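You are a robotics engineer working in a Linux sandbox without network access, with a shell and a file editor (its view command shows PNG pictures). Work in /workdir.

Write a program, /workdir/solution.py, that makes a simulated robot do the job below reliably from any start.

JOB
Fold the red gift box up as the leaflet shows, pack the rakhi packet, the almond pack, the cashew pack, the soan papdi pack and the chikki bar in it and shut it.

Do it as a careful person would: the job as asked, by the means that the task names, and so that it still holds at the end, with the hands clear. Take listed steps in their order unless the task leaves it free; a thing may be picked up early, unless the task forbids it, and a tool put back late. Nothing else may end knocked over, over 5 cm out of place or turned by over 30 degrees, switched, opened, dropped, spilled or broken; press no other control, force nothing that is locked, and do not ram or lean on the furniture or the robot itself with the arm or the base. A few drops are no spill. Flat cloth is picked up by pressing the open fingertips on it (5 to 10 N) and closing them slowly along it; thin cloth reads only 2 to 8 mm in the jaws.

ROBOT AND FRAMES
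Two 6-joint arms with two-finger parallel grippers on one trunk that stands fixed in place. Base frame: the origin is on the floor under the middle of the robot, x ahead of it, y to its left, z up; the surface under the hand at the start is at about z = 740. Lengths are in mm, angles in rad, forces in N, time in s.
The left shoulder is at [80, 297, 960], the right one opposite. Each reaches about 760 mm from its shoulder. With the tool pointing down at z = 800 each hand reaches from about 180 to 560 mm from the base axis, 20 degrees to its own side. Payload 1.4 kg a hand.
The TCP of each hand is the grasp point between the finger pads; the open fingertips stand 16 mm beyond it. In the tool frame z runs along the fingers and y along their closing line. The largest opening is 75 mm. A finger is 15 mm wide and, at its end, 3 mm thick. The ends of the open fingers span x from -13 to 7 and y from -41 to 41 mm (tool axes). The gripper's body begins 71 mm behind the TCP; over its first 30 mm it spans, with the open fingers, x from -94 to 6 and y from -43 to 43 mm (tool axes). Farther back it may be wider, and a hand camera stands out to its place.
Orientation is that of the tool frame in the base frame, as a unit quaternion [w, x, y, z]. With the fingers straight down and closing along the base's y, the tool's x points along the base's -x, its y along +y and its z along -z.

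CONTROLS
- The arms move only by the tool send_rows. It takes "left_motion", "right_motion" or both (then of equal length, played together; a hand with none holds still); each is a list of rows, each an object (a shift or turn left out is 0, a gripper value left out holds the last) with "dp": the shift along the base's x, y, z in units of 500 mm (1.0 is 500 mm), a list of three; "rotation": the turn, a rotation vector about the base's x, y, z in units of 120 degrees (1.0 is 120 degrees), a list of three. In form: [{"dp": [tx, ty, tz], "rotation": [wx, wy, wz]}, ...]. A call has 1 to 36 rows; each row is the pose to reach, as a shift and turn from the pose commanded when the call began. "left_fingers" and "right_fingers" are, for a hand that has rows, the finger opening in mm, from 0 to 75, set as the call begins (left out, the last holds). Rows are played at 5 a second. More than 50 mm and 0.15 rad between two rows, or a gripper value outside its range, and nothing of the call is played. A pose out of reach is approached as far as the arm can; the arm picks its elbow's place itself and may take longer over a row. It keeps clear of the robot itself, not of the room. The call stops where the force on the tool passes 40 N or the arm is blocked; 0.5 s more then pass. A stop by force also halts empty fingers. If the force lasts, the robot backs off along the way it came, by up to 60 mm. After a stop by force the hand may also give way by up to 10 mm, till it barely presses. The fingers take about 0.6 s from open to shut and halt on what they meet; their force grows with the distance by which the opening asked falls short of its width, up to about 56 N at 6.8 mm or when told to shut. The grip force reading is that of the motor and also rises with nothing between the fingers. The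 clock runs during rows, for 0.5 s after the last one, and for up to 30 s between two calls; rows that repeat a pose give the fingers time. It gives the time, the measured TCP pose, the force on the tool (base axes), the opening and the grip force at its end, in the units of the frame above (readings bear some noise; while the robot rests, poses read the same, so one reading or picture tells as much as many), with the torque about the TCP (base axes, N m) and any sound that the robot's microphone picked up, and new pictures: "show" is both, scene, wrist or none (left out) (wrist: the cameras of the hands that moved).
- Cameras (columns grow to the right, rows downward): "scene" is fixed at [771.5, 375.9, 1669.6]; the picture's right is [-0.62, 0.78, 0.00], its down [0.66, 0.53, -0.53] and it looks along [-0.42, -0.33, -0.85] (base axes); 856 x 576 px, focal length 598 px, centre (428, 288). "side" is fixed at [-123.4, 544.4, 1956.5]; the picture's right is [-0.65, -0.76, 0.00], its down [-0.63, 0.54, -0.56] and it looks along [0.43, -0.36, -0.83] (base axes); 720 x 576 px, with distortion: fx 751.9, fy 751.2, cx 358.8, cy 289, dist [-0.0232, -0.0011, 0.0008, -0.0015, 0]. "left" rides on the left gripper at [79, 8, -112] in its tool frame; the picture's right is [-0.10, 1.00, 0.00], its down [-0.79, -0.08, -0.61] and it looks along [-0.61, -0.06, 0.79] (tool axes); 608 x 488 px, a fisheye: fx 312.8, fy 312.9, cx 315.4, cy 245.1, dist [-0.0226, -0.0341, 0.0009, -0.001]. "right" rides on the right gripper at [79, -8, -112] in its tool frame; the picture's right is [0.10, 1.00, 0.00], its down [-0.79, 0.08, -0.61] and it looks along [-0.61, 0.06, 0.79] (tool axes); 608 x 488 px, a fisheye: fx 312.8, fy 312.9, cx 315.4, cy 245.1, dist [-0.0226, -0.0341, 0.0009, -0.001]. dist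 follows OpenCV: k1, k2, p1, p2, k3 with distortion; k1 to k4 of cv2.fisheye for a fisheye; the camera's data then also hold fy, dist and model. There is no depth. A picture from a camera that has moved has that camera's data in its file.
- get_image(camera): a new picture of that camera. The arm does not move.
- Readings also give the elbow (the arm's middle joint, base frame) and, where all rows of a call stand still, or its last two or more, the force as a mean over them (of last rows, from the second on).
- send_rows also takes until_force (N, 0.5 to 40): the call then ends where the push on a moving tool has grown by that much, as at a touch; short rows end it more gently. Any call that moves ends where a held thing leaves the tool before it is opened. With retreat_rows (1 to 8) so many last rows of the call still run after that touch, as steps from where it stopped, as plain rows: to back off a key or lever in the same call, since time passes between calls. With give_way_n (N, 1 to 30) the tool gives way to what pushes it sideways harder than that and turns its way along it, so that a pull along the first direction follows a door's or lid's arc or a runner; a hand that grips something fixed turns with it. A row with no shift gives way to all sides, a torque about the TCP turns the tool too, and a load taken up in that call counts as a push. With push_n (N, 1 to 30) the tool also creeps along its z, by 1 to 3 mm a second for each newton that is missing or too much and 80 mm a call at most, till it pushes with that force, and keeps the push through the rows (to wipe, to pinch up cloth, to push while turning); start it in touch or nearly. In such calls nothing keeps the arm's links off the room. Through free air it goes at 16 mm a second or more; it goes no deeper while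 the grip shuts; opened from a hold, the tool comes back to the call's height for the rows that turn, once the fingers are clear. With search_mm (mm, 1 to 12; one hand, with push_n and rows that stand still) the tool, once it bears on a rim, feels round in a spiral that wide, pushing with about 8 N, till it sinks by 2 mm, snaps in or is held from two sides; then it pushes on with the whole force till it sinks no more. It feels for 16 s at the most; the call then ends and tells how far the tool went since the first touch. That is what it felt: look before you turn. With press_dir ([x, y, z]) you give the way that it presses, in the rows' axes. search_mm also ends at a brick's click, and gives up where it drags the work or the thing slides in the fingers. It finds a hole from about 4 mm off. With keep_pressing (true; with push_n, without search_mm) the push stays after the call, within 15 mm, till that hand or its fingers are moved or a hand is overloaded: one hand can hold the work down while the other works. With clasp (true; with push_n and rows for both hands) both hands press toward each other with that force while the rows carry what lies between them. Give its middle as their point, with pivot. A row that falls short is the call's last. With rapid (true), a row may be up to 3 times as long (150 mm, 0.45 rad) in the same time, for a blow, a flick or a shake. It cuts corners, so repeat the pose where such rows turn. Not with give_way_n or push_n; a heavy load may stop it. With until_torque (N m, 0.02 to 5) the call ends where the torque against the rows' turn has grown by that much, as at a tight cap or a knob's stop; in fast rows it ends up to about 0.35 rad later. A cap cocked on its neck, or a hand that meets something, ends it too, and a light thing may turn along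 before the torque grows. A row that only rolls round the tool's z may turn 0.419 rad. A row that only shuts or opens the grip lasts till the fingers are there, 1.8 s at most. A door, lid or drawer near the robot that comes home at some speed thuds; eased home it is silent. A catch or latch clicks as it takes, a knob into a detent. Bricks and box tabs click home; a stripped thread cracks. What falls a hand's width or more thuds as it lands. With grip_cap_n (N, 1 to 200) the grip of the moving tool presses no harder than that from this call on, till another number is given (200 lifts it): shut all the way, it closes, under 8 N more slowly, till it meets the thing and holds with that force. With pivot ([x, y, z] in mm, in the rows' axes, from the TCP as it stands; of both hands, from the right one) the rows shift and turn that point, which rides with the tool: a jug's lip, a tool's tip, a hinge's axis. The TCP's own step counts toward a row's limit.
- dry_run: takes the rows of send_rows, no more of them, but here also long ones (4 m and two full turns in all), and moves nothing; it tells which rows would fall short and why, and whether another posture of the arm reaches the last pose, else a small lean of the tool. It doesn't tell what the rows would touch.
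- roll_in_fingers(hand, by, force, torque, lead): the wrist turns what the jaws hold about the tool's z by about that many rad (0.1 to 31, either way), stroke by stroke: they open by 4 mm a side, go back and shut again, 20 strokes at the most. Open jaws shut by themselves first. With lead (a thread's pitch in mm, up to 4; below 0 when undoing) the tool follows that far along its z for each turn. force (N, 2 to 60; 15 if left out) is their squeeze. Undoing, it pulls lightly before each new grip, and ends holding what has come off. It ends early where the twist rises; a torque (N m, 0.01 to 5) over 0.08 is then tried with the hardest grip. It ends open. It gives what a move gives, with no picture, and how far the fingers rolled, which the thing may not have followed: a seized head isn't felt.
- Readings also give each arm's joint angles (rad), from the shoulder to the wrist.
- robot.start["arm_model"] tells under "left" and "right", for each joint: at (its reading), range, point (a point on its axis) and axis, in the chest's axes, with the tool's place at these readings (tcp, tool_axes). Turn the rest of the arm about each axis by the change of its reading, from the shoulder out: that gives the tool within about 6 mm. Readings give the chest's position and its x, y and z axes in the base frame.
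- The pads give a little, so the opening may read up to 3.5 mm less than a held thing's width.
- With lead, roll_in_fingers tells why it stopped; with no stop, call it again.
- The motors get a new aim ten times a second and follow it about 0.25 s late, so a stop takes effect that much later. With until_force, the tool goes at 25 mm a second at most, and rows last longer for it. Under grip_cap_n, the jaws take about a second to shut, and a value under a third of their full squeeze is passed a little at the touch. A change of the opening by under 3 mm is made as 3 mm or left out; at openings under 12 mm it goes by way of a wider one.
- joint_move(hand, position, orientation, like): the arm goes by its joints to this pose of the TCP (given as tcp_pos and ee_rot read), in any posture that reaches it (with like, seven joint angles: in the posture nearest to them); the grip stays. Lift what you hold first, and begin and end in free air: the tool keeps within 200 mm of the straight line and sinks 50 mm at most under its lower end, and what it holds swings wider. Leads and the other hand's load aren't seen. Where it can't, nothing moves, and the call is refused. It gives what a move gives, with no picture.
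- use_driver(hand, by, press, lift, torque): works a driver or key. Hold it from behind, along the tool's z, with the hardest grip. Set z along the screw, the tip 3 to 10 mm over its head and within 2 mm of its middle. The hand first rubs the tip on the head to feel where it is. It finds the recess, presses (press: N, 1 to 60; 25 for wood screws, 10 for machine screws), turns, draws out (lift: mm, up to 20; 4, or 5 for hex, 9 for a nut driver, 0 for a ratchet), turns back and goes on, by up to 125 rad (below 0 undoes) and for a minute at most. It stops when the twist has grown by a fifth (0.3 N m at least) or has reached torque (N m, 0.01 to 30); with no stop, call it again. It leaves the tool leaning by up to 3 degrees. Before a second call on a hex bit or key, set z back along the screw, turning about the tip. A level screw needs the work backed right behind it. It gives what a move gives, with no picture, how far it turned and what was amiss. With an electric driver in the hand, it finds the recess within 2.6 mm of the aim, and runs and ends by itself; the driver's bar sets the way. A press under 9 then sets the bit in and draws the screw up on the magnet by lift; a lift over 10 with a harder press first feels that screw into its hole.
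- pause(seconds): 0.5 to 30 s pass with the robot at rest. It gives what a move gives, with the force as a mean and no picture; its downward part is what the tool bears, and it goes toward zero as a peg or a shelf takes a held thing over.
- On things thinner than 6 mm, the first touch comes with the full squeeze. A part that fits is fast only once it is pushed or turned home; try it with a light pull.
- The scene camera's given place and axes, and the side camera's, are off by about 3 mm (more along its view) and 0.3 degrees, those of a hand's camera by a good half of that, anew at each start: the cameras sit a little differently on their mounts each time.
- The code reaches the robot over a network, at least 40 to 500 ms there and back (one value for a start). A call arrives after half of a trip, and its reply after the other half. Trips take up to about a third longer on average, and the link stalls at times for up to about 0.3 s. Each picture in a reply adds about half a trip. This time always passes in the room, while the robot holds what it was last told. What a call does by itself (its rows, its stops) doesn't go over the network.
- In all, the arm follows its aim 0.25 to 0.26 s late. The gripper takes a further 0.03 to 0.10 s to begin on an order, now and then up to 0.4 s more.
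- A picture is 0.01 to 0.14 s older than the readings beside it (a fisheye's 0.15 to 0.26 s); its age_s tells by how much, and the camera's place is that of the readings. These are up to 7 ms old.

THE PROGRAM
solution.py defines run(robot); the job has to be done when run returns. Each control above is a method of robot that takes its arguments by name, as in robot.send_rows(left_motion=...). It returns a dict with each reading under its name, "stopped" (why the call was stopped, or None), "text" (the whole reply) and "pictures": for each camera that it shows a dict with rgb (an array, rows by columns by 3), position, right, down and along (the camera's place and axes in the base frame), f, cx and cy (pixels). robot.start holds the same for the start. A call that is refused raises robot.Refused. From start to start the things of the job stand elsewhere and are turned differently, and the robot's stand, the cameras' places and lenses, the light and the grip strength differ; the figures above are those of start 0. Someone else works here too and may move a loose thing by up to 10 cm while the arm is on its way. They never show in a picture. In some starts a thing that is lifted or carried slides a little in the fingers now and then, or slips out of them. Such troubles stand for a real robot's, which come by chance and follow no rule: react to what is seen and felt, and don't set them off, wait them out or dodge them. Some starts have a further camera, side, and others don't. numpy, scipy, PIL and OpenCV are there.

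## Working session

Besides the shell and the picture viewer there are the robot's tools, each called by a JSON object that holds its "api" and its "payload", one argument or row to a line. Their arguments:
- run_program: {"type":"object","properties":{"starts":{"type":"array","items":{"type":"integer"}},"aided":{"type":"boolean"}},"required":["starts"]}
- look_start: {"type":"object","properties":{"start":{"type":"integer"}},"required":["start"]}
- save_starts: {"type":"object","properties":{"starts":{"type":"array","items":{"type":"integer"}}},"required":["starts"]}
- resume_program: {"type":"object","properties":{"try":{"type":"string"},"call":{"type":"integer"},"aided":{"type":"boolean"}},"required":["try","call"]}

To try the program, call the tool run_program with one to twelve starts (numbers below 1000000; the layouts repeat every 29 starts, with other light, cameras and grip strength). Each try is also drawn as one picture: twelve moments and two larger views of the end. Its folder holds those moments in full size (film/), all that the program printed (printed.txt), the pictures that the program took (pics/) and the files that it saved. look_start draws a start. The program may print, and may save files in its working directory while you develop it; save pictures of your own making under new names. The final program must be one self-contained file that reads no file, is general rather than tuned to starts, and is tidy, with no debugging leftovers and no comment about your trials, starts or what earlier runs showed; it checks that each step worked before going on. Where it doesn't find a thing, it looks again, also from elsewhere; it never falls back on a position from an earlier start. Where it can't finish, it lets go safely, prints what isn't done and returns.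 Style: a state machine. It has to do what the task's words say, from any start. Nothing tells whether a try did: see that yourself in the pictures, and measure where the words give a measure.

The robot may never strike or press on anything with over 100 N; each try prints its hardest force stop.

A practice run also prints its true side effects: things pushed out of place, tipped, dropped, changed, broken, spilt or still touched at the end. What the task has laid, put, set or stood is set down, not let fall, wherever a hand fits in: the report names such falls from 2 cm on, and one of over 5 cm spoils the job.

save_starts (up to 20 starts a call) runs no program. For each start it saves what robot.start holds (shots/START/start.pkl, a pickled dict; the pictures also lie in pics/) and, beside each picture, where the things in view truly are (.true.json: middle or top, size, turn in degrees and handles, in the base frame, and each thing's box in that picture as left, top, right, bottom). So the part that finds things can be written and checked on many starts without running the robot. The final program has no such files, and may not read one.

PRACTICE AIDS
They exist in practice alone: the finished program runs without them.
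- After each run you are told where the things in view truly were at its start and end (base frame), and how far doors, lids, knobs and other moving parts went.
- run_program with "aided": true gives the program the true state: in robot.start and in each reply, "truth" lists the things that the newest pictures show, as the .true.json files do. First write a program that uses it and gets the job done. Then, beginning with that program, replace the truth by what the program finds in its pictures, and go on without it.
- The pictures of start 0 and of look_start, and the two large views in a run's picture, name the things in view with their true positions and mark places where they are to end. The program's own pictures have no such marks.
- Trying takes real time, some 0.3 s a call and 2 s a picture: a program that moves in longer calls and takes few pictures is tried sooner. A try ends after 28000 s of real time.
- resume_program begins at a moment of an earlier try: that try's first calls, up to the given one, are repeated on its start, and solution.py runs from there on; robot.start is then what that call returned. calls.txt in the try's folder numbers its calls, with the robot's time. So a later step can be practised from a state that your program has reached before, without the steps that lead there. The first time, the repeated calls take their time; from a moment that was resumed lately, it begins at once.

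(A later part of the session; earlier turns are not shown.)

{"api": "run_program", "payload": {
  "starts": [57,58,62,63,65,66,67,69,70,78],
  "aided": true
}}

```text
start 57: the program ran to its end; ended at 845 s after 449 calls; force stops 0; side effects: none; picture: runs/068_start57/film.png
truly, at the start (base frame, mm): red gift box middle [363.0, 148.0, 741.0], turned 177.0 degrees; rakhi packet middle [281.0, 432.0, 748.0], turned 142.0 degrees; red gift box inside top [363.0, 147.0, 743.0], turned 177.0 degrees; almond pack middle [634.0, 272.0, 750.0], turned 137.0 degrees; cashew pack middle [532.0, 406.0, 750.0], turned 97.0 degrees; soan papdi pack middle [452.0, 291.0, 753.0], turned 103.0 degrees; chikki bar middle [373.0, -384.0, 748.0], turned 42.0 degrees; red gift box right front ear middle [242.0, 268.0, 741.0], turned to -0.0 degrees (shut 90.0, open 0.0); red gift box right back ear middle [228.0, 44.0, 741.0], turned to 0.0 degrees (shut 90.0, open 0.0); red gift box front wall middle [370.0, 261.0, 741.0], turned to -0.0 degrees (shut 90.0, open 0.0); red gift box back wall middle [356.0, 35.0, 741.0], turned to -0.0 degrees (shut 90.0, open 0.0); red gift box right lid wing middle [232.0, -69.0, 741.0], turned to 0.0 degrees (shut 90.0, open 0.0); red gift box wall top middle [372.0, 291.0, 741.0], turned to 0.0 degrees (shut 90.0, open 0.0); red gift box inner wall middle [373.0, 320.0, 741.0], turned to 0.0 degrees (shut 90.0, open 0.0); red gift box lid middle [349.0, -73.0, 741.0], turned to 0.0 degrees (shut 90.0, open 0.0); red gift box right side middle [235.0, 156.0, 741.0], turned to -0.0 degrees (shut 90.0, open 0.0)
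truly, at the end (base frame, mm): red gift box wall top middle [386.0, 132.0, 795.0], turned to 81.5 degrees (shut 90.0, open 0.0); red gift box front wall middle [386.0, 135.0, 768.0], turned to 89.5 degrees (shut 90.0, open 0.0); red gift box inner wall middle [386.0, 128.0, 769.0], turned to 97.7 degrees (shut 90.0, open 0.0); red gift box lid flap middle [387.0, 123.0, 770.0], turned to 86.8 degrees (shut 90.0, open 0.0); red gift box lid middle [390.0, 41.0, 793.0], turned to 93.0 degrees (shut 90.0, open 0.0); red gift box right side middle [288.0, 44.0, 768.0], turned to 89.6 degrees (shut 90.0, open 0.0); red gift box right lid wing middle [294.0, 40.0, 773.0], turned to 92.7 degrees (shut 90.0, open 0.0); red gift box right back ear middle [321.0, -38.0, 768.0], turned to 89.5 degrees (shut 90.0, open 0.0); red gift box back wall middle [394.0, -39.0, 768.0], turned to 87.7 degrees (shut 90.0, open 0.0); red gift box left lid wing middle [485.0, 48.0, 773.0], turned to 94.6 degrees (shut 90.0, open 0.0); red gift box left side middle [491.0, 53.0, 768.0], turned to 89.6 degrees (shut 90.0, open 0.0)
truly, parts that move: red gift box right front ear turns from 90 (shut) to 0 (open) degrees: -0 at the start, -76 to 172 on the way, 89.6 at the end; red gift box right back ear turns from 90 (shut) to 0 (open) degrees: 0 at the start, -78.6 to 169.1 on the way, 89.5 at the end; red gift box front wall turns from 90 (shut) to 0 (open) degrees: -0 at the start, -0.2 to 90.5 on the way, 89.5 at the end; red gift box back wall turns from 90 (shut) to 0 (open) degrees: -0 at the start, -4.3 to 90.5 on the way, 87.7 at the end; red gift box right lid wing turns from 90 (shut) to 0 (open) degrees: 0 at the start, 0 to 172 on the way, 92.7 at the end; red gift box wall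 top turns from 90 (shut) to 0 (open) degrees: 0 at the start, 0 to 97.2 on the way, 81.5 at the end; red gift box inner wall turns from 90 (shut) to 0 (open) degrees: 0 at the start, 0 to 110.1 on the way, 97.7 at the end; red gift box lid turns from 90 (shut) to 0 (open) degrees: 0 at the start, -1.4 to 93.6 on the way, 93 at the end
The box is folded, packed and shut.

start 58: the program ran to its end; ended at 906 s after 482 calls; force stops 0; side effects: none; picture: runs/068_start58/film.png
truly, at the start (base frame, mm): red gift box middle [366.0, 102.0, 741.0], turned -165.0 degrees; rakhi packet middle [285.0, 304.0, 751.0], turned 147.0 degrees; red gift box inside top [366.0, 101.0, 743.0], turned -165.0 degrees; almond pack middle [398.0, 281.0, 753.0], turned 14.0 degrees; cashew pack middle [406.0, 387.0, 750.0], turned -50.0 degrees; soan papdi pack middle [608.0, 286.0, 750.0], turned -35.0 degrees; chikki bar middle [496.0, -363.0, 748.0], turned 111.0 degrees; red gift box right back ear middle [272.0, -40.0, 741.0], turned to 0.0 degrees (shut 90.0, open 0.0); red gift box right side middle [242.0, 68.0, 742.0], turned to -0.0 degrees (shut 90.0, open 0.0); red gift box back wall middle [396.0, -7.0, 741.0], turned to -0.0 degrees (shut 90.0, open 0.0); red gift box inner wall middle [320.0, 269.0, 741.0], turned to 0.0 degrees (shut 90.0, open 0.0); red gift box wall top middle [328.0, 240.0, 741.0], turned to 0.0 degrees (shut 90.0, open 0.0); red gift box front wall middle [336.0, 212.0, 741.0], turned to -0.0 degrees (shut 90.0, open 0.0); red gift box right lid wing middle [312.0, -145.0, 741.0], turned to 0.0 degrees (shut 90.0, open 0.0); red gift box right front ear middle [213.0, 177.0, 742.0], turned to -0.0 degrees (shut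 90.0, open 0.0); red gift box lid middle [424.0, -111.0, 741.0], turned to 0.0 degrees (shut 90.0, open 0.0)
truly, at the end (base frame, mm): red gift box middle [385.0, 50.0, 741.0], turned -178.0 degrees; red gift box wall top middle [382.0, 134.0, 795.0], turned to 81.2 degrees (shut 90.0, open 0.0); red gift box front wall middle [382.0, 137.0, 768.0], turned to 89.5 degrees (shut 90.0, open 0.0); red gift box inner wall middle [382.0, 130.0, 769.0], turned to 98.0 degrees (shut 90.0, open 0.0); red gift box lid flap middle [382.0, 125.0, 770.0], turned to 86.7 degrees (shut 90.0, open 0.0); red gift box lid middle [386.0, 43.0, 793.0], turned to 93.1 degrees (shut 90.0, open 0.0); red gift box right side middle [284.0, 46.0, 768.0], turned to 89.6 degrees (shut 90.0, open 0.0); red gift box right lid wing middle [290.0, 42.0, 773.0], turned to 93.4 degrees (shut 90.0, open 0.0); red gift box right back ear middle [317.0, -36.0, 768.0], turned to 89.5 degrees (shut 90.0, open 0.0); red gift box back wall middle [389.0, -37.0, 768.0], turned to 87.7 degrees (shut 90.0, open 0.0); red gift box left lid wing middle [481.0, 50.0, 773.0], turned to 95.3 degrees (shut 90.0, open 0.0); red gift box left side middle [487.0, 54.0, 768.0], turned to 89.6 degrees (shut 90.0, open 0.0); gift box leaflet middle [714.0, -129.0, 873.0], turned -88.0 degrees
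truly, parts that move: red gift box right back ear turns from 90 (shut) to 0 (open) degrees: 0 at the start, -78.4 to 172 on the way, 89.5 at the end; red gift box right side turns from 90 (shut) to 0 (open) degrees: -0 at the start, -0 to 161.7 on the way, 89.6 at the end; red gift box back wall turns from 90 (shut) to 0 (open) degrees: -0 at the start, -5.2 to 90.5 on the way, 87.7 at the end; red gift box inner wall turns from 90 (shut) to 0 (open) degrees: 0 at the start, -0.5 to 107.9 on the way, 98 at the end; red gift box wall top turns from 90 (shut) to 0 (open) degrees: 0 at the start, 0 to 97.3 on the way, 81.2 at the end; red gift box front wall turns from 90 (shut) to 0 (open) degrees: -0 at the start, -0.3 to 90.5 on the way, 89.5 at the end; red gift box right lid wing turns from 90 (shut) to 0 (open) degrees: 0 at the start, 0 to 172 on the way, 93.4 at the end; red gift box right front ear turns from 90 (shut) to 0 (open) degrees: -0 at the start, -78.8 to 170.5 on the way, 89.6 at the end
The box is folded, packed and shut.

start 62: the program ran to its end; ended at 917 s after 450 calls; force stops 0; side effects: none; picture: runs/068_start62/film.png
truly, at the start (base frame, mm): red gift box middle [511.0, 121.0, 741.0], turned -166.0 degrees; rakhi packet middle [768.0, 241.0, 748.0], turned -104.0 degrees; red gift box inside top [512.0, 120.0, 743.0], turned -166.0 degrees; almond pack middle [418.0, 408.0, 750.0], turned -21.0 degrees; cashew pack middle [494.0, 289.0, 753.0], turned -11.0 degrees; soan papdi pack middle [623.0, 465.0, 750.0], turned -134.0 degrees; chikki bar middle [558.0, -393.0, 748.0], turned -139.0 degrees; red gift box inner wall middle [470.0, 289.0, 741.0], turned to 0.0 degrees (shut 90.0, open 0.0); red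 gift box right back ear middle [414.0, -18.0, 741.0], turned to 0.0 degrees (shut 90.0, open 0.0); red gift box wall top middle [477.0, 260.0, 741.0], turned to 0.0 degrees (shut 90.0, open 0.0); red gift box right side middle [387.0, 91.0, 741.0], turned to -0.0 degrees (shut 90.0, open 0.0); red gift box right front ear middle [360.0, 200.0, 742.0], turned to -0.0 degrees (shut 90.0, open 0.0); red gift box front wall middle [484.0, 231.0, 741.0], turned to -0.0 degrees (shut 90.0, open 0.0); red gift box right lid wing middle [451.0, -125.0, 741.0], turned to 0.0 degrees (shut 90.0, open 0.0); red gift box back wall middle [538.0, 12.0, 741.0], turned to 0.0 degrees (shut 90.0, open 0.0); red gift box left front ear middle [608.0, 261.0, 741.0], turned to -0.0 degrees (shut 90.0, open 0.0)
truly, at the end (base frame, mm): red gift box middle [400.0, 51.0, 741.0], turned -180.0 degrees; red gift box wall top middle [399.0, 135.0, 795.0], turned to 79.8 degrees (shut 90.0, open 0.0); red gift box front wall middle [399.0, 138.0, 768.0], turned to 89.6 degrees (shut 90.0, open 0.0); red gift box inner wall middle [399.0, 131.0, 770.0], turned to 99.3 degrees (shut 90.0, open 0.0); red gift box lid flap middle [399.0, 127.0, 773.0], turned to 87.6 degrees (shut 90.0, open 0.0); red gift box right lid wing middle [304.0, 47.0, 774.0], turned to 93.4 degrees (shut 90.0, open 0.0); red gift box right side middle [298.0, 51.0, 768.0], turned to 89.6 degrees (shut 90.0, open 0.0); red gift box lid middle [400.0, 44.0, 795.0], turned to 92.1 degrees (shut 90.0, open 0.0); red gift box right back ear middle [328.0, -33.0, 768.0], turned to 89.5 degrees (shut 90.0, open 0.0); red gift box back wall middle [400.0, -36.0, 768.0], turned to 87.6 degrees (shut 90.0, open 0.0); red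 gift box left lid wing middle [495.0, 49.0, 774.0], turned to 95.4 degrees (shut 90.0, open 0.0); red gift box left side middle [501.0, 52.0, 768.0], turned to 89.6 degrees (shut 90.0, open 0.0)
truly, parts that move: red gift box inner wall turns from 90 (shut) to 0 (open) degrees: 0 at the start, -0.3 to 107.2 on the way, 99.3 at the end; red gift box right back ear turns from 90 (shut) to 0 (open) degrees: 0 at the start, -78.9 to 172 on the way, 89.5 at the end; red gift box wall top turns from 90 (shut) to 0 (open) degrees: 0 at the start, 0 to 97.4 on the way, 79.8 at the end; red gift box right side turns from 90 (shut) to 0 (open) degrees: -0 at the start, -0.3 to 161.5 on the way, 89.6 at the end; red gift box right front ear turns from 90 (shut) to 0 (open) degrees: -0 at the start, -78.8 to 171.6 on the way, 89.6 at the end; red gift box front wall turns from 90 (shut) to 0 (open) degrees: -0 at the start, -0.4 to 90.6 on the way, 89.6 at the end; red gift box right lid wing turns from 90 (shut) to 0 (open) degrees: 0 at the start, 0 to 172 on the way, 93.4 at the end; red gift box back wall turns from 90 (shut) to 0 (open) degrees: 0 at the start, -5.9 to 90.5 on the way, 87.6 at the end
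The box is folded, packed and shut.

start 63: the program ran to its end; ended at 914 s after 440 calls; force stops 0; side effects: none; picture: runs/068_start63/film.png
truly, at the start (base frame, mm): red gift box middle [414.0, 66.0, 741.0], turned -165.0 degrees; rakhi packet middle [273.0, 323.0, 748.0], turned 95.0 degrees; red gift box inside top [414.0, 65.0, 743.0], turned -165.0 degrees; almond pack middle [575.0, 325.0, 750.0], turned -105.0 degrees; cashew pack middle [341.0, 450.0, 750.0], turned -84.0 degrees; soan papdi pack middle [472.0, 391.0, 750.0], turned -17.0 degrees; chikki bar middle [452.0, -343.0, 748.0], turned 175.0 degrees; red gift box inner wall middle [368.0, 233.0, 741.0], turned to -0.0 degrees (shut 90.0, open 0.0); red gift box wall top middle [376.0, 204.0, 741.0], turned to -0.0 degrees (shut 90.0, open 0.0); red gift box front wall middle [384.0, 176.0, 741.0], turned to -0.0 degrees (shut 90.0, open 0.0); red gift box right front ear middle [261.0, 141.0, 741.0], turned to -0.0 degrees (shut 90.0, open 0.0); red gift box right lid wing middle [359.0, -181.0, 741.0], turned to 0.0 degrees (shut 90.0, open 0.0); red gift box left front ear middle [508.0, 209.0, 741.0], turned to -0.0 degrees (shut 90.0, open 0.0); red gift box lid flap middle [499.0, -247.0, 741.0], turned to 0.0 degrees (shut 90.0, open 0.0); red gift box right side middle [290.0, 33.0, 741.0], turned to 0.0 degrees (shut 90.0, open 0.0); red gift box lid middle [472.0, -147.0, 741.0], turned to 0.0 degrees (shut 90.0, open 0.0)
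truly, at the end (base frame, mm): red gift box middle [387.0, 43.0, 741.0], turned -178.0 degrees; red gift box wall top middle [383.0, 127.0, 795.0], turned to 81.9 degrees (shut 90.0, open 0.0); red gift box front wall middle [383.0, 130.0, 768.0], turned to 89.5 degrees (shut 90.0, open 0.0); red gift box lid flap middle [384.0, 118.0, 775.0], turned to 88.0 degrees (shut 90.0, open 0.0); red gift box inner wall middle [384.0, 123.0, 769.0], turned to 97.3 degrees (shut 90.0, open 0.0); red gift box lid middle [387.0, 36.0, 796.0], turned to 91.6 degrees (shut 90.0, open 0.0); red gift box right lid wing middle [291.0, 36.0, 775.0], turned to 92.6 degrees (shut 90.0, open 0.0); red gift box right back ear middle [317.0, -43.0, 768.0], turned to 89.5 degrees (shut 90.0, open 0.0); red gift box right side middle [285.0, 39.0, 768.0], turned to 89.6 degrees (shut 90.0, open 0.0); red gift box back wall middle [390.0, -44.0, 768.0], turned to 87.6 degrees (shut 90.0, open 0.0); red gift box left lid wing middle [482.0, 43.0, 775.0], turned to 95.3 degrees (shut 90.0, open 0.0); red gift box left side middle [488.0, 47.0, 768.0], turned to 89.6 degrees (shut 90.0, open 0.0)
truly, parts that move: red gift box inner wall turns from 90 (shut) to 0 (open) degrees: -0 at the start, -0.3 to 110.5 on the way, 97.3 at the end; red gift box wall top turns from 90 (shut) to 0 (open) degrees: -0 at the start, -0 to 97.9 on the way, 81.9 at the end; red gift box front wall turns from 90 (shut) to 0 (open) degrees: -0 at the start, -0.2 to 90.5 on the way, 89.5 at the end; red gift box right front ear turns from 90 (shut) to 0 (open) degrees: -0 at the start, -77.9 to 172 on the way, 89.6 at the end; red gift box right lid wing turns from 90 (shut) to 0 (open) degrees: 0 at the start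, 0 to 172 on the way, 92.6 at the end; red gift box left front ear turns from 90 (shut) to 0 (open) degrees: -0 at the start, -78.5 to 169.2 on the way, 89.6 at the end; red gift box lid flap turns from 90 (shut) to 0 (open) degrees: 0 at the start, 0 to 151.1 on the way, 88 at the end; red gift box right side turns from 90 (shut) to 0 (open) degrees: 0 at the start, 0 to 161.6 on the way, 89.6 at the end
The box is folded, packed and shut.

start 65: the program ran to its end; ended at 892 s after 479 calls; force stops 1, the hardest at 40 N; side effects: none; picture: runs/068_start65/film.png
truly, at the start (base frame, mm): red gift box middle [449.0, 114.0, 741.0], turned -164.0 degrees; rakhi packet middle [364.0, 400.0, 748.0], turned -158.0 degrees; red gift box inside top [449.0, 112.0, 743.0], turned -164.0 degrees; almond pack middle [496.0, 412.0, 750.0], turned 179.0 degrees; cashew pack middle [372.0, 296.0, 753.0], turned -99.0 degrees; soan papdi pack middle [513.0, 321.0, 752.0], turned 172.0 degrees; chikki bar middle [339.0, -257.0, 748.0], turned 132.0 degrees; red gift box inner wall middle [403.0, 280.0, 741.0], turned to 0.0 degrees (shut 90.0, open 0.0); red gift box wall top middle [411.0, 252.0, 741.0], turned to -0.0 degrees (shut 90.0, open 0.0); red gift box right front ear middle [295.0, 188.0, 742.0], turned to -0.0 degrees (shut 90.0, open 0.0); red gift box front wall middle [419.0, 223.0, 741.0], turned to -0.0 degrees (shut 90.0, open 0.0); red gift box left front ear middle [542.0, 256.0, 742.0], turned to -0.0 degrees (shut 90.0, open 0.0); red gift box right side middle [325.0, 79.0, 741.0], turned to -0.0 degrees (shut 90.0, open 0.0); red gift box right lid wing middle [396.0, -134.0, 741.0], turned to 0.0 degrees (shut 90.0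, open 0.0); red gift box lid flap middle [536.0, -199.0, 741.0], turned to 0.0 degrees (shut 90.0, open 0.0); red gift box left side middle [572.0, 148.0, 741.0], turned to 0.0 degrees (shut 90.0, open 0.0)
truly, at the end (base frame, mm): red gift box wall top middle [382.0, 132.0, 795.0], turned to 82.9 degrees (shut 90.0, open 0.0); red gift box front wall middle [382.0, 136.0, 768.0], turned to 89.5 degrees (shut 90.0, open 0.0); red gift box inner wall middle [382.0, 128.0, 769.0], turned to 96.2 degrees (shut 90.0, open 0.0); red gift box lid flap middle [382.0, 124.0, 769.0], turned to 86.4 degrees (shut 90.0, open 0.0); red gift box right side middle [283.0, 45.0, 768.0], turned to 89.6 degrees (shut 90.0, open 0.0); red gift box lid middle [385.0, 42.0, 793.0], turned to 93.4 degrees (shut 90.0, open 0.0); red gift box right lid wing middle [288.0, 41.0, 772.0], turned to 90.1 degrees (shut 90.0, open 0.0); red gift box right back ear middle [316.0, -37.0, 768.0], turned to 89.5 degrees (shut 90.0, open 0.0); red gift box back wall middle [388.0, -39.0, 768.0], turned to 87.7 degrees (shut 90.0, open 0.0); red gift box left lid wing middle [481.0, 48.0, 772.0], turned to 93.8 degrees (shut 90.0, open 0.0); red gift box left side middle [487.0, 52.0, 768.0], turned to 89.6 degrees (shut 90.0, open 0.0)
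truly, parts that move: red gift box inner wall turns from 90 (shut) to 0 (open) degrees: 0 at the start, -0.3 to 106.9 on the way, 96.2 at the end; red gift box wall top turns from 90 (shut) to 0 (open) degrees: -0 at the start, -0 to 97 on the way, 82.9 at the end; red gift box right front ear turns from 90 (shut) to 0 (open) degrees: -0 at the start, -78.9 to 172 on the way, 89.6 at the end; red gift box front wall turns from 90 (shut) to 0 (open) degrees: -0 at the start, -0.3 to 90.5 on the way, 89.5 at the end; red gift box left front ear turns from 90 (shut) to 0 (open) degrees: -0 at the start, -77.1 to 167 on the way, 89.6 at the end; red gift box right side turns from 90 (shut) to 0 (open) degrees: -0 at the start, -0 to 161.5 on the way, 89.6 at the end; red gift box right lid wing turns from 90 (shut) to 0 (open) degrees: 0 at the start, 0 to 172 on the way, 90.1 at the end; red gift box lid flap turns from 90 (shut) to 0 (open) degrees: 0 at the start, 0 to 151.2 on the way, 86.4 at the end
Trouble: stopped in row 4 (right hand): the force on the tool passed its limit at 40 N (the readings are from after the stop); the commanded pose is now the measured one
The box is folded, packed and shut.

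start 66: the program ran to its end; ended at 934 s after 480 calls; force stops 1, the hardest at 40 N; side effects: none; picture: runs/068_start66/film.png
truly, at the start (base frame, mm): red gift box middle [331.0, -85.0, 741.0], turned -159.0 degrees; rakhi packet middle [543.0, 63.0, 748.0], turned 50.0 degrees; red gift box inside top [332.0, -86.0, 743.0], turned -159.0 degrees; almond pack middle [413.0, 304.0, 750.0], turned 106.0 degrees; cashew pack middle [303.0, 227.0, 750.0], turned -6.0 degrees; soan papdi pack middle [412.0, 195.0, 750.0], turned 126.0 degrees; chikki bar middle [468.0, -501.0, 748.0], turned 75.0 degrees; red gift box back wall middle [372.0, -190.0, 741.0], turned to -0.0 degrees (shut 90.0, open 0.0); red gift box right back ear middle [253.0, -236.0, 741.0], turned to 0.0 degrees (shut 90.0, open 0.0); red gift box lid middle [411.0, -291.0, 741.0], turned to 0.0 degrees (shut 90.0, open 0.0); red gift box left back ear middle [491.0, -143.0, 741.0], turned to 0.0 degrees (shut 90.0, open 0.0); red gift box inner wall middle [268.0, 76.0, 741.0], turned to -0.0 degrees (shut 90.0, open 0.0); red gift box right side middle [212.0, -132.0, 741.0], turned to 0.0 degrees (shut 90.0, open 0.0); red gift box wall top middle [279.0, 48.0, 741.0], turned to -0.0 degrees (shut 90.0, open 0.0); red gift box left side middle [450.0, -38.0, 741.0], turned to 0.0 degrees (shut 90.0, open 0.0); red gift box right lid wing middle [303.0, -337.0, 741.0], turned to 0.0 degrees (shut 90.0, open 0.0)
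truly, at the end (base frame, mm): red gift box middle [386.0, 49.0, 741.0], turned -178.0 degrees; rakhi packet middle [384.0, 7.0, 751.0], turned 2.0 degrees; red gift box inside top [386.0, 47.0, 743.0], turned -178.0 degrees; almond pack middle [413.0, 304.0, 750.0], turned 106.0 degrees; cashew pack middle [411.0, 406.0, 750.0], turned 0.0 degrees; soan papdi pack middle [508.0, 446.0, 750.0], turned 90.0 degrees; chikki bar middle [468.0, -501.0, 748.0], turned 75.0 degrees; red gift box lid flap middle [398.0, -242.0, 827.0], turned to 77.9 degrees (shut 90.0, open 0.0); red gift box right lid wing middle [298.0, -168.0, 802.0], turned to 92.6 degrees (shut 90.0, open 0.0); red gift box lid middle [394.0, -166.0, 782.0], turned to -1.2 degrees (shut 90.0, open 0.0); red gift box wall top middle [382.0, 132.0, 795.0], turned to 86.1 degrees (shut 90.0, open 0.0); red gift box front wall middle [382.0, 135.0, 768.0], turned to 89.5 degrees (shut 90.0, open 0.0); red gift box inner wall middle [382.0, 128.0, 769.0], turned to 93.1 degrees (shut 90.0, open 0.0); red gift box left lid wing middle [489.0, -160.0, 802.0], turned to 95.7 degrees (shut 90.0, open 0.0); red gift box right side middle [284.0, 44.0, 768.0], turned to 89.8 degrees (shut 90.0, open 0.0); red gift box back wall middle [390.0, -63.0, 750.0], turned to 18.1 degrees (shut 90.0, open 0.0)
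truly, parts that move: red gift box back wall turns from 90 (shut) to 0 (open) degrees: -0 at the start, -5.5 to 18.1 on the way, 18.1 at the end; red gift box right back ear turns from 90 (shut) to 0 (open) degrees: 0 at the start, -78.6 to 172 on the way, 88.2 at the end; red gift box lid turns from 90 (shut) to 0 (open) degrees: 0 at the start, -1.2 to 4.5 on the way, -1.2 at the end; red gift box left back ear turns from 90 (shut) to 0 (open) degrees: 0 at the start, -77.1 to 163.3 on the way, 84 at the end; red gift box inner wall turns from 90 (shut) to 0 (open) degrees: -0 at the start, -0.3 to 108.2 on the way, 93.1 at the end; red gift box right side turns from 90 (shut) to 0 (open) degrees: 0 at the start, 0 to 161.5 on the way, 89.8 at the end; red gift box wall top turns from 90 (shut) to 0 (open) degrees: -0 at the start, -0 to 97.2 on the way, 86.1 at the end; red gift box left side turns from 90 (shut) to 0 (open) degrees: 0 at the start, 0 to 160.9 on the way, 89.1 at the end
Trouble: the soan papdi pack is not in the fingers
Trouble: the rakhi packet is not where it was
Trouble: the almond pack is not where it was
Trouble: the almond pack is not where it was
Trouble: the almond pack is not where it was
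Trouble: the almond pack is not where it was
Not done: shutting the lid, packing the almond pack, packing the cashew pack, packing the soan papdi pack, packing the chikki bar

start 67: the program ran to its end; ended at 1020 s after 484 calls; force stops 0; side effects: none; picture: runs/068_start67/film.png
truly, at the start (base frame, mm): red gift box middle [505.0, 153.0, 741.0], turned -175.0 degrees; rakhi packet middle [477.0, 356.0, 751.0], turned -43.0 degrees; red gift box inside top [505.0, 152.0, 743.0], turned -175.0 degrees; almond pack middle [463.0, 487.0, 750.0], turned 60.0 degrees; cashew pack middle [766.0, 411.0, 750.0], turned 24.0 degrees; soan papdi pack middle [656.0, 414.0, 750.0], turned -145.0 degrees; chikki bar middle [678.0, -257.0, 748.0], turned 119.0 degrees; red gift box right back ear middle [387.0, 31.0, 741.0], turned to 0.0 degrees (shut 90.0, open 0.0); red gift box right lid wing middle [406.0, -80.0, 741.0], turned to 0.0 degrees (shut 90.0, open 0.0); red gift box right side middle [377.0, 143.0, 741.0], turned to 0.0 degrees (shut 90.0, open 0.0); red gift box back wall middle [514.0, 40.0, 741.0], turned to 0.0 degrees (shut 90.0, open 0.0); red gift box lid middle [523.0, -67.0, 741.0], turned to 0.0 degrees (shut 90.0, open 0.0); red gift box lid flap middle [532.0, -170.0, 741.0], turned to 0.0 degrees (shut 90.0, open 0.0); red gift box right front ear middle [368.0, 255.0, 741.0], turned to -0.0 degrees (shut 90.0, open 0.0); red gift box front wall middle [496.0, 266.0, 741.0], turned to -0.0 degrees (shut 90.0, open 0.0); red gift box left lid wing middle [641.0, -61.0, 741.0], turned to 0.0 degrees (shut 90.0, open 0.0)
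truly, at the end (base frame, mm): red gift box wall top middle [400.0, 130.0, 795.0], turned to 81.0 degrees (shut 90.0, open 0.0); red gift box front wall middle [400.0, 134.0, 768.0], turned to 89.5 degrees (shut 90.0, open 0.0); red gift box inner wall middle [400.0, 127.0, 769.0], turned to 98.1 degrees (shut 90.0, open 0.0); red gift box lid flap middle [401.0, 122.0, 768.0], turned to 86.0 degrees (shut 90.0, open 0.0); red gift box right side middle [300.0, 46.0, 768.0], turned to 89.7 degrees (shut 90.0, open 0.0); red gift box right lid wing middle [306.0, 42.0, 772.0], turned to 94.0 degrees (shut 90.0, open 0.0); red gift box lid middle [401.0, 40.0, 792.0], turned to 93.9 degrees (shut 90.0, open 0.0); red gift box back wall middle [402.0, -41.0, 768.0], turned to 87.7 degrees (shut 90.0, open 0.0); red gift box left side middle [503.0, 48.0, 768.0], turned to 89.7 degrees (shut 90.0, open 0.0)
truly, parts that move: red gift box right back ear turns from 90 (shut) to 0 (open) degrees: 0 at the start, -78.8 to 171.6 on the way, 89.5 at the end; red gift box right lid wing turns from 90 (shut) to 0 (open) degrees: 0 at the start, 0 to 172 on the way, 94 at the end; red gift box right side turns from 90 (shut) to 0 (open) degrees: 0 at the start, 0 to 161.7 on the way, 89.7 at the end; red gift box back wall turns from 90 (shut) to 0 (open) degrees: 0 at the start, -3.3 to 90.5 on the way, 87.7 at the end; red gift box lid turns from 90 (shut) to 0 (open) degrees: 0 at the start, -1.2 to 94.5 on the way, 93.9 at the end; red gift box lid flap turns from 90 (shut) to 0 (open) degrees: 0 at the start, 0 to 153.8 on the way, 86 at the end; red gift box right front ear turns from 90 (shut) to 0 (open) degrees: -0 at the start, -78.5 to 172 on the way, 89.6 at the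 end; red gift box front wall turns from 90 (shut) to 0 (open) degrees: -0 at the start, -0.3 to 90.5 on the way, 89.5 at the end
The box is folded, packed and shut.

start 69: the program ran to its end; ended at 955 s after 455 calls; force stops 0; side effects: none; picture: runs/068_start69/film.png
truly, at the start (base frame, mm): red gift box middle [498.0, 4.0, 742.0], turned 142.0 degrees; rakhi packet middle [706.0, 250.0, 748.0], turned 27.0 degrees; red gift box inside top [497.0, 3.0, 743.0], turned 142.0 degrees; almond pack middle [370.0, 219.0, 750.0], turned -59.0 degrees; cashew pack middle [473.0, 288.0, 750.0], turned -145.0 degrees; soan papdi pack middle [461.0, 400.0, 750.0], turned -166.0 degrees; chikki bar middle [580.0, -465.0, 748.0], turned 11.0 degrees; red gift box lid flap middle [296.0, -251.0, 742.0], turned to -0.0 degrees (shut 90.0, open 0.0); red gift box left lid wing middle [451.0, -245.0, 742.0], turned to 0.0 degrees (shut 90.0, open 0.0); red gift box lid middle [361.0, -169.0, 742.0], turned to 0.1 degrees (shut 90.0, open 0.0); red gift box right lid wing middle [266.0, -99.0, 742.0], turned to 0.0 degrees (shut 90.0, open 0.0); red gift box left back ear middle [528.0, -163.0, 742.0], turned to -0.0 degrees (shut 90.0, open 0.0); red gift box back wall middle [428.0, -85.0, 742.0], turned to -0.1 degrees (shut 90.0, open 0.0)
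truly, at the end (base frame, mm): red gift box middle [390.0, 52.0, 741.0], turned -178.0 degrees; red gift box wall top middle [387.0, 135.0, 795.0], turned to 80.1 degrees (shut 90.0, open 0.0); red gift box front wall middle [386.0, 139.0, 768.0], turned to 89.6 degrees (shut 90.0, open 0.0); red gift box inner wall middle [387.0, 131.0, 770.0], turned to 99.0 degrees (shut 90.0, open 0.0); red gift box lid flap middle [387.0, 127.0, 769.0], turned to 86.5 degrees (shut 90.0, open 0.0); red gift box right side middle [288.0, 48.0, 768.0], turned to 89.6 degrees (shut 90.0, open 0.0); red gift box lid middle [390.0, 45.0, 793.0], turned to 93.3 degrees (shut 90.0, open 0.0); red gift box right lid wing middle [293.0, 44.0, 772.0], turned to 92.1 degrees (shut 90.0, open 0.0); red gift box right back ear middle [320.0, -34.0, 768.0], turned to 89.5 degrees (shut 90.0, open 0.0); red gift box back wall middle [393.0, -36.0, 768.0], turned to 87.7 degrees (shut 90.0, open 0.0); red gift box left lid wing middle [484.0, 51.0, 772.0], turned to 96.2 degrees (shut 90.0, open 0.0); red gift box left side middle [491.0, 55.0, 768.0], turned to 89.6 degrees (shut 90.0, open 0.0)
truly, parts that move: red gift box lid flap turns from 90 (shut) to 0 (open) degrees: -0 at the start, -0 to 151.2 on the way, 86.5 at the end; red gift box left lid wing turns from 90 (shut) to 0 (open) degrees: 0 at the start, 0 to 172 on the way, 96.2 at the end; red gift box lid turns from 90 (shut) to 0 (open) degrees: 0.1 at the start, -1.2 to 93.7 on the way, 93.3 at the end; red gift box right lid wing turns from 90 (shut) to 0 (open) degrees: 0 at the start, 0 to 172 on the way, 92.1 at the end; red gift box left back ear turns from 90 (shut) to 0 (open) degrees: -0 at the start, -76.1 to 166.1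 on the way, 85.9 at the end; red gift box back wall turns from 90 (shut) to 0 (open) degrees: -0.1 at the start, -3 to 90.5 on the way, 87.7 at the end; red gift box right side turns from 90 (shut) to 0 (open) degrees: -0 at the start, -0 to 161.4 on the way, 89.6 at the end; red gift box right front ear turns from 90 (shut) to 0 (open) degrees: -0 at the start, -78.9 to 169.6 on the way, 89.6 at the end
The box is folded, packed and shut.

start 70: the program ran to its end; ended at 826 s after 428 calls; force stops 0; side effects: none; picture: runs/068_start70/film.png
truly, at the start (base frame, mm): red gift box middle [408.0, 62.0, 742.0], turned -170.0 degrees; rakhi packet middle [321.0, 450.0, 748.0], turned -17.0 degrees; red gift box inside top [408.0, 60.0, 743.0], turned -170.0 degrees; almond pack middle [437.0, 437.0, 750.0], turned -163.0 degrees; cashew pack middle [535.0, 453.0, 750.0], turned -93.0 degrees; soan papdi pack middle [339.0, 312.0, 750.0], turned -61.0 degrees; chikki bar middle [442.0, -360.0, 748.0], turned -114.0 degrees; red gift box inner wall middle [377.0, 232.0, 742.0], turned to 0.0 degrees (shut 90.0, open 0.0); red gift box wall top middle [382.0, 203.0, 742.0], turned to -0.0 degrees (shut 90.0, open 0.0); red gift box front wall middle [387.0, 174.0, 742.0], turned to -0.0 degrees (shut 90.0, open 0.0); red gift box right lid wing middle [333.0, -180.0, 742.0], turned to 0.0 degrees (shut 90.0, open 0.0); red gift box lid flap middle [466.0, -257.0, 742.0], turned to -0.0 degrees (shut 90.0, open 0.0); red gift box right front ear middle [262.0, 150.0, 742.0], turned to -0.0 degrees (shut 90.0, open 0.0); red gift box left front ear middle [513.0, 196.0, 742.0], turned to -0.0 degrees (shut 90.0, open 0.0); red gift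 box lid middle [448.0, -156.0, 741.0], turned to 0.1 degrees (shut 90.0, open 0.0); red gift box right back ear middle [302.0, -72.0, 742.0], turned to -0.0 degrees (shut 90.0, open 0.0)
truly, at the end (base frame, mm): red gift box wall top middle [382.0, 134.0, 795.0], turned to 80.3 degrees (shut 90.0, open 0.0); red gift box front wall middle [381.0, 137.0, 768.0], turned to 89.5 degrees (shut 90.0, open 0.0); red gift box inner wall middle [382.0, 130.0, 770.0], turned to 98.8 degrees (shut 90.0, open 0.0); red gift box lid middle [386.0, 43.0, 792.0], turned to 94.2 degrees (shut 90.0, open 0.0); red gift box right side middle [284.0, 45.0, 768.0], turned to 89.7 degrees (shut 90.0, open 0.0); red gift box right lid wing middle [290.0, 41.0, 771.0], turned to 92.0 degrees (shut 90.0, open 0.0); red gift box right back ear middle [318.0, -37.0, 768.0], turned to 89.5 degrees (shut 90.0, open 0.0); red gift box back wall middle [390.0, -37.0, 768.0], turned to 87.8 degrees (shut 90.0, open 0.0); red gift box left lid wing middle [481.0, 51.0, 771.0], turned to 94.8 degrees (shut 90.0, open 0.0); red gift box left side middle [487.0, 56.0, 768.0], turned to 89.7 degrees (shut 90.0, open 0.0)
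truly, parts that move: red gift box inner wall turns from 90 (shut) to 0 (open) degrees: 0 at the start, -0.3 to 107.7 on the way, 98.8 at the end; red gift box wall top turns from 90 (shut) to 0 (open) degrees: -0 at the start, -0 to 97.3 on the way, 80.3 at the end; red gift box front wall turns from 90 (shut) to 0 (open) degrees: -0 at the start, -0.3 to 90.5 on the way, 89.5 at the end; red gift box right lid wing turns from 90 (shut) to 0 (open) degrees: 0 at the start, 0 to 172 on the way, 92 at the end; red gift box lid flap turns from 90 (shut) to 0 (open) degrees: -0 at the start, -0 to 149.5 on the way, 85.7 at the end; red gift box right front ear turns from 90 (shut) to 0 (open) degrees: -0 at the start, -78.9 to 172 on the way, 89.6 at the end; red gift box left front ear turns from 90 (shut) to 0 (open) degrees: -0 at the start, -76 to 172 on the way, 89.6 at the end; red gift box lid turns from 90 (shut) to 0 (open) degrees: 0.1 at the start, -1.2 to 94.5 on the way, 94.2 at the end
The box is folded, packed and shut.

start 78: the program ran to its end; ended at 1119 s after 512 calls; force stops 0; side effects: none; picture: runs/068_start78/film.png
truly, at the start (base frame, mm): red gift box middle [445.0, -209.0, 742.0], turned 20.0 degrees; rakhi packet middle [378.0, 416.0, 748.0], turned -30.0 degrees; red gift box inside top [445.0, -208.0, 743.0], turned 20.0 degrees; almond pack middle [406.0, 214.0, 750.0], turned 129.0 degrees; cashew pack middle [561.0, 291.0, 750.0], turned -29.0 degrees; soan papdi pack middle [531.0, 171.0, 750.0], turned -18.0 degrees; chikki bar middle [344.0, -427.0, 748.0], turned -56.0 degrees; red gift box left back ear middle [286.0, -149.0, 742.0], turned to -0.0 degrees (shut 90.0, open 0.0); red gift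 box left side middle [325.0, -254.0, 742.0], turned to -0.0 degrees (shut 90.0, open 0.0); red gift box back wall middle [406.0, -103.0, 742.0], turned to -0.1 degrees (shut 90.0, open 0.0); red gift box left lid wing middle [257.0, -40.0, 742.0], turned to 0.0 degrees (shut 90.0, open 0.0); red gift box lid middle [368.0, -2.0, 742.0], turned to 0.1 degrees (shut 90.0, open 0.0); red gift box left front ear middle [365.0, -360.0, 742.0], turned to -0.0 degrees (shut 90.0, open 0.0); red gift box front wall middle [485.0, -316.0, 742.0], turned to -0.0 degrees (shut 90.0, open 0.0); red gift box right back ear middle [526.0, -59.0, 742.0], turned to -0.0 degrees (shut 90.0, open 0.0); red gift box right side middle [566.0, -165.0, 742.0], turned to -0.0 degrees (shut 90.0, open 0.0)
truly, at the end (base frame, mm): red gift box middle [384.0, -43.0, 741.0], turned -3.0 degrees; red gift box wall top middle [380.0, -127.0, 795.0], turned to 81.4 degrees (shut 90.0, open 0.0); red gift box front wall middle [380.0, -130.0, 768.0], turned to 89.5 degrees (shut 90.0, open 0.0); red gift box inner wall middle [380.0, -123.0, 769.0], turned to 97.8 degrees (shut 90.0, open 0.0); red gift box lid flap middle [380.0, -119.0, 773.0], turned to 87.6 degrees (shut 90.0, open 0.0); red gift box lid middle [384.0, -36.0, 795.0], turned to 92.1 degrees (shut 90.0, open 0.0); red gift box left lid wing middle [289.0, -36.0, 774.0], turned to 94.6 degrees (shut 90.0, open 0.0); red gift box left side middle [282.0, -39.0, 768.0], turned to 89.6 degrees (shut 90.0, open 0.0); red gift box left back ear middle [315.0, 43.0, 768.0], turned to 89.5 degrees (shut 90.0, open 0.0); red gift box back wall middle [387.0, 44.0, 768.0], turned to 87.6 degrees (shut 90.0, open 0.0); red gift box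 right lid wing middle [478.0, -44.0, 774.0], turned to 96.4 degrees (shut 90.0, open 0.0); red gift box right side middle [485.0, -48.0, 768.0], turned to 89.6 degrees (shut 90.0, open 0.0); red gift box right back ear middle [460.0, 37.0, 768.0], turned to 89.5 degrees (shut 90.0, open 0.0)
truly, parts that move: red gift box left back ear turns from 90 (shut) to 0 (open) degrees: -0 at the start, -75.7 to 172 on the way, 89.5 at the end; red gift box left side turns from 90 (shut) to 0 (open) degrees: -0 at the start, -0 to 161.4 on the way, 89.6 at the end; red gift box back wall turns from 90 (shut) to 0 (open) degrees: -0.1 at the start, -4.4 to 90.5 on the way, 87.6 at the end; red gift box left lid wing turns from 90 (shut) to 0 (open) degrees: 0 at the start, 0 to 172 on the way, 94.6 at the end; red gift box lid turns from 90 (shut) to 0 (open) degrees: 0.1 at the start, -1.2 to 92.8 on the way, 92.1 at the end; red gift box left front ear turns from 90 (shut) to 0 (open) degrees: -0 at the start, -78.8 to 169 on the way, 89.6 at the end; red gift box front wall turns from 90 (shut) to 0 (open) degrees: -0 at the start, -0.3 to 90.5 on the way, 89.5 at the end; red gift box right back ear turns from 90 (shut) to 0 (open) degrees: -0 at the start, -77.9 to 166.3 on the way, 89.5 at the end
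The box is folded, packed and shut.
```

```bash
cd /workdir/src; grep -h "TRAIL\|resync" ../runs/068*/out.txt | cut -c1-100 | head -30; grep -n "almond\|TROUBLE\|soan\|rakhi" ../runs/068_start66/out.txt | cut -c1-200 | head -70
```

```text
321 resync right [-10.4  -1.4  -6.9]
322 resync left [-0. -0. -0.]
115 resync left [-11.4   5.5  -7.5]
116 resync right [-0.  -0.2 -0. ]
318 TRAIL left [ 1.9 -2.9  9.3] 0.2723787021258653
389 TRAIL left [-0.1 -0.7 -9. ] 1.1788365602372304
219 resync left [-0.4  0.8 -1.7]
220 resync right [-4.5 -4.8 -1.9]
155 resync left [ 2.7  2.8 -3.8]
157 resync right [ 0.7 -0.5  0.6]
280 resync left [-0.1  1.3 -3.4]
281 resync right [-0.6 -1.3 -0.4]
127 resync right [ 0.1 -0.  -0. ]
128 resync left [ 5.4 -1.9 -6.6]
264 resync left [-0.1  1.6 -4. ]
265 resync right [-6.  -6.1 -5.4]
47 TRAIL right [-3.  -1.1 -9.2] 0.33739486537895913
158 resync left [-8.2  5.9 -7.3]
159 resync right [-0.  0. -0.]
5:8 find_pack rakhi packet [540.6  62.3 748.5] 0.79 0.53
6:8 find_pack soan papdi pack [411.  195.2 749.8] 0.54 0.54
8:8 find_pack almond pack [412.  305.3 750.2] 0.48 0.57
31:21   confirm soan papdi pack [ 0.8  0.  -0.8] 0.56
35:25 TROUBLE the soan papdi pack is not in the fingers
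57:39 find_pack rakhi packet [540.8  62.7 747.8] 0.8 0.52
58:39 find_pack soan papdi pack [408.9 193.8 749.8] 0.52 0.54
60:39 find_pack almond pack [411.2 306.1 749.8] 0.48 0.58
66:41   confirm rakhi packet [0.8 0.  0.8] 0.59
79:56   confirm rakhi packet [ 0.  -1.3  2.8] 0.56
80:56 PLACED rakhi packet [510.  328.7 751.2] off [ 0.  -1.3  2.8] seat False err [0.  1.7 3.2] -0 tilt 0
85:57   confirm soan papdi pack [ 2.1 -1.3 -1.5] 0.55
98:71   confirm soan papdi pack [-2.1  0.   2. ] 0.52
99:71 PLACED soan papdi pack [507.9 450.  752. ] off [-2.1  0.   2. ] seat False err [-0.1  4.   2. ] -0 tilt 0
442:380   confirm rakhi packet [0. 0. 0.] 0.0
445:382   confirm rakhi packet [0. 0. 0.] 0.0
446:382 find_pack rakhi packet [448.8 274.8 750.5] 0.01 0.48
447:382 TROUBLE the rakhi packet is not where it was
457:396 find_pack rakhi packet [510.1 326.3 748.5] 0.67 0.54
458:396 find_pack soan papdi pack [509.9 446.3 749. ] 0.57 0.52
460:396 find_pack almond pack [412.9 303.7 749. ] 0.5 0.56
466:397   confirm rakhi packet [2.1 0.6 0.8] 0.54
478:410   confirm rakhi packet [-1.3  1.3  2. ] 0.74
479:410 PLACED rakhi packet [382.4   5.1 753.3] off [-1.3  1.3  2. ] seat [ 4.3 41.6 13.3] err [-1.6 -1.9  2.3] -1 tilt 0
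486:413   confirm almond pack [0. 0. 0.] 0.0
489:415   confirm almond pack [0. 0. 0.] 0.0
490:415 find_pack almond pack [311.  -23.3 751. ] 0.2 0.43
491:415 TROUBLE the almond pack is not where it was
501:429 find_pack soan papdi pack [508.8 446.  749. ] 0.57 0.51
503:429 find_pack almond pack [412.8 304.4 748.2] 0.48 0.57
511:433   confirm almond pack [0. 0. 0.] 0.0
514:435   confirm almond pack [0. 0. 0.] 0.0
515:435 find_pack almond pack [311.  -33.4 750.2] 0.19 0.42
516:435 TROUBLE the almond pack is not where it was
526:449 find_pack soan papdi pack [509.9 444.7 749.8] 0.56 0.51
528:449 find_pack almond pack [413.7 302.9 749. ] 0.51 0.56
536:452   confirm almond pack [0. 0. 0.] 0.0
539:454   confirm almond pack [0. 0. 0.] 0.0
540:454 find_pack almond pack [311.  -23.3 751. ] 0.2 0.43
541:454 TROUBLE the almond pack is not where it was
551:468 find_pack soan papdi pack [508.6 445.2 749.8] 0.57 0.51
553:468 find_pack almond pack [412.9 303.7 749. ] 0.48 0.58
561:472   confirm almond pack [0. 0. 0.] 0.0
564:474   confirm almond pack [0. 0. 0.] 0.0
565:474 find_pack almond pack [311.  -23.3 751. ] 0.19 0.43
566:474 TROUBLE the almond pack is not where it was
568:480 END PACK t 933.9 {'find the box': 1, 'look': 6, 'move the cashew pack aside': 1, 'move the soan papdi pack aside': 2, 'recover': 5, 'move the rakhi packet aside': 1, 'slide the carton within r
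```

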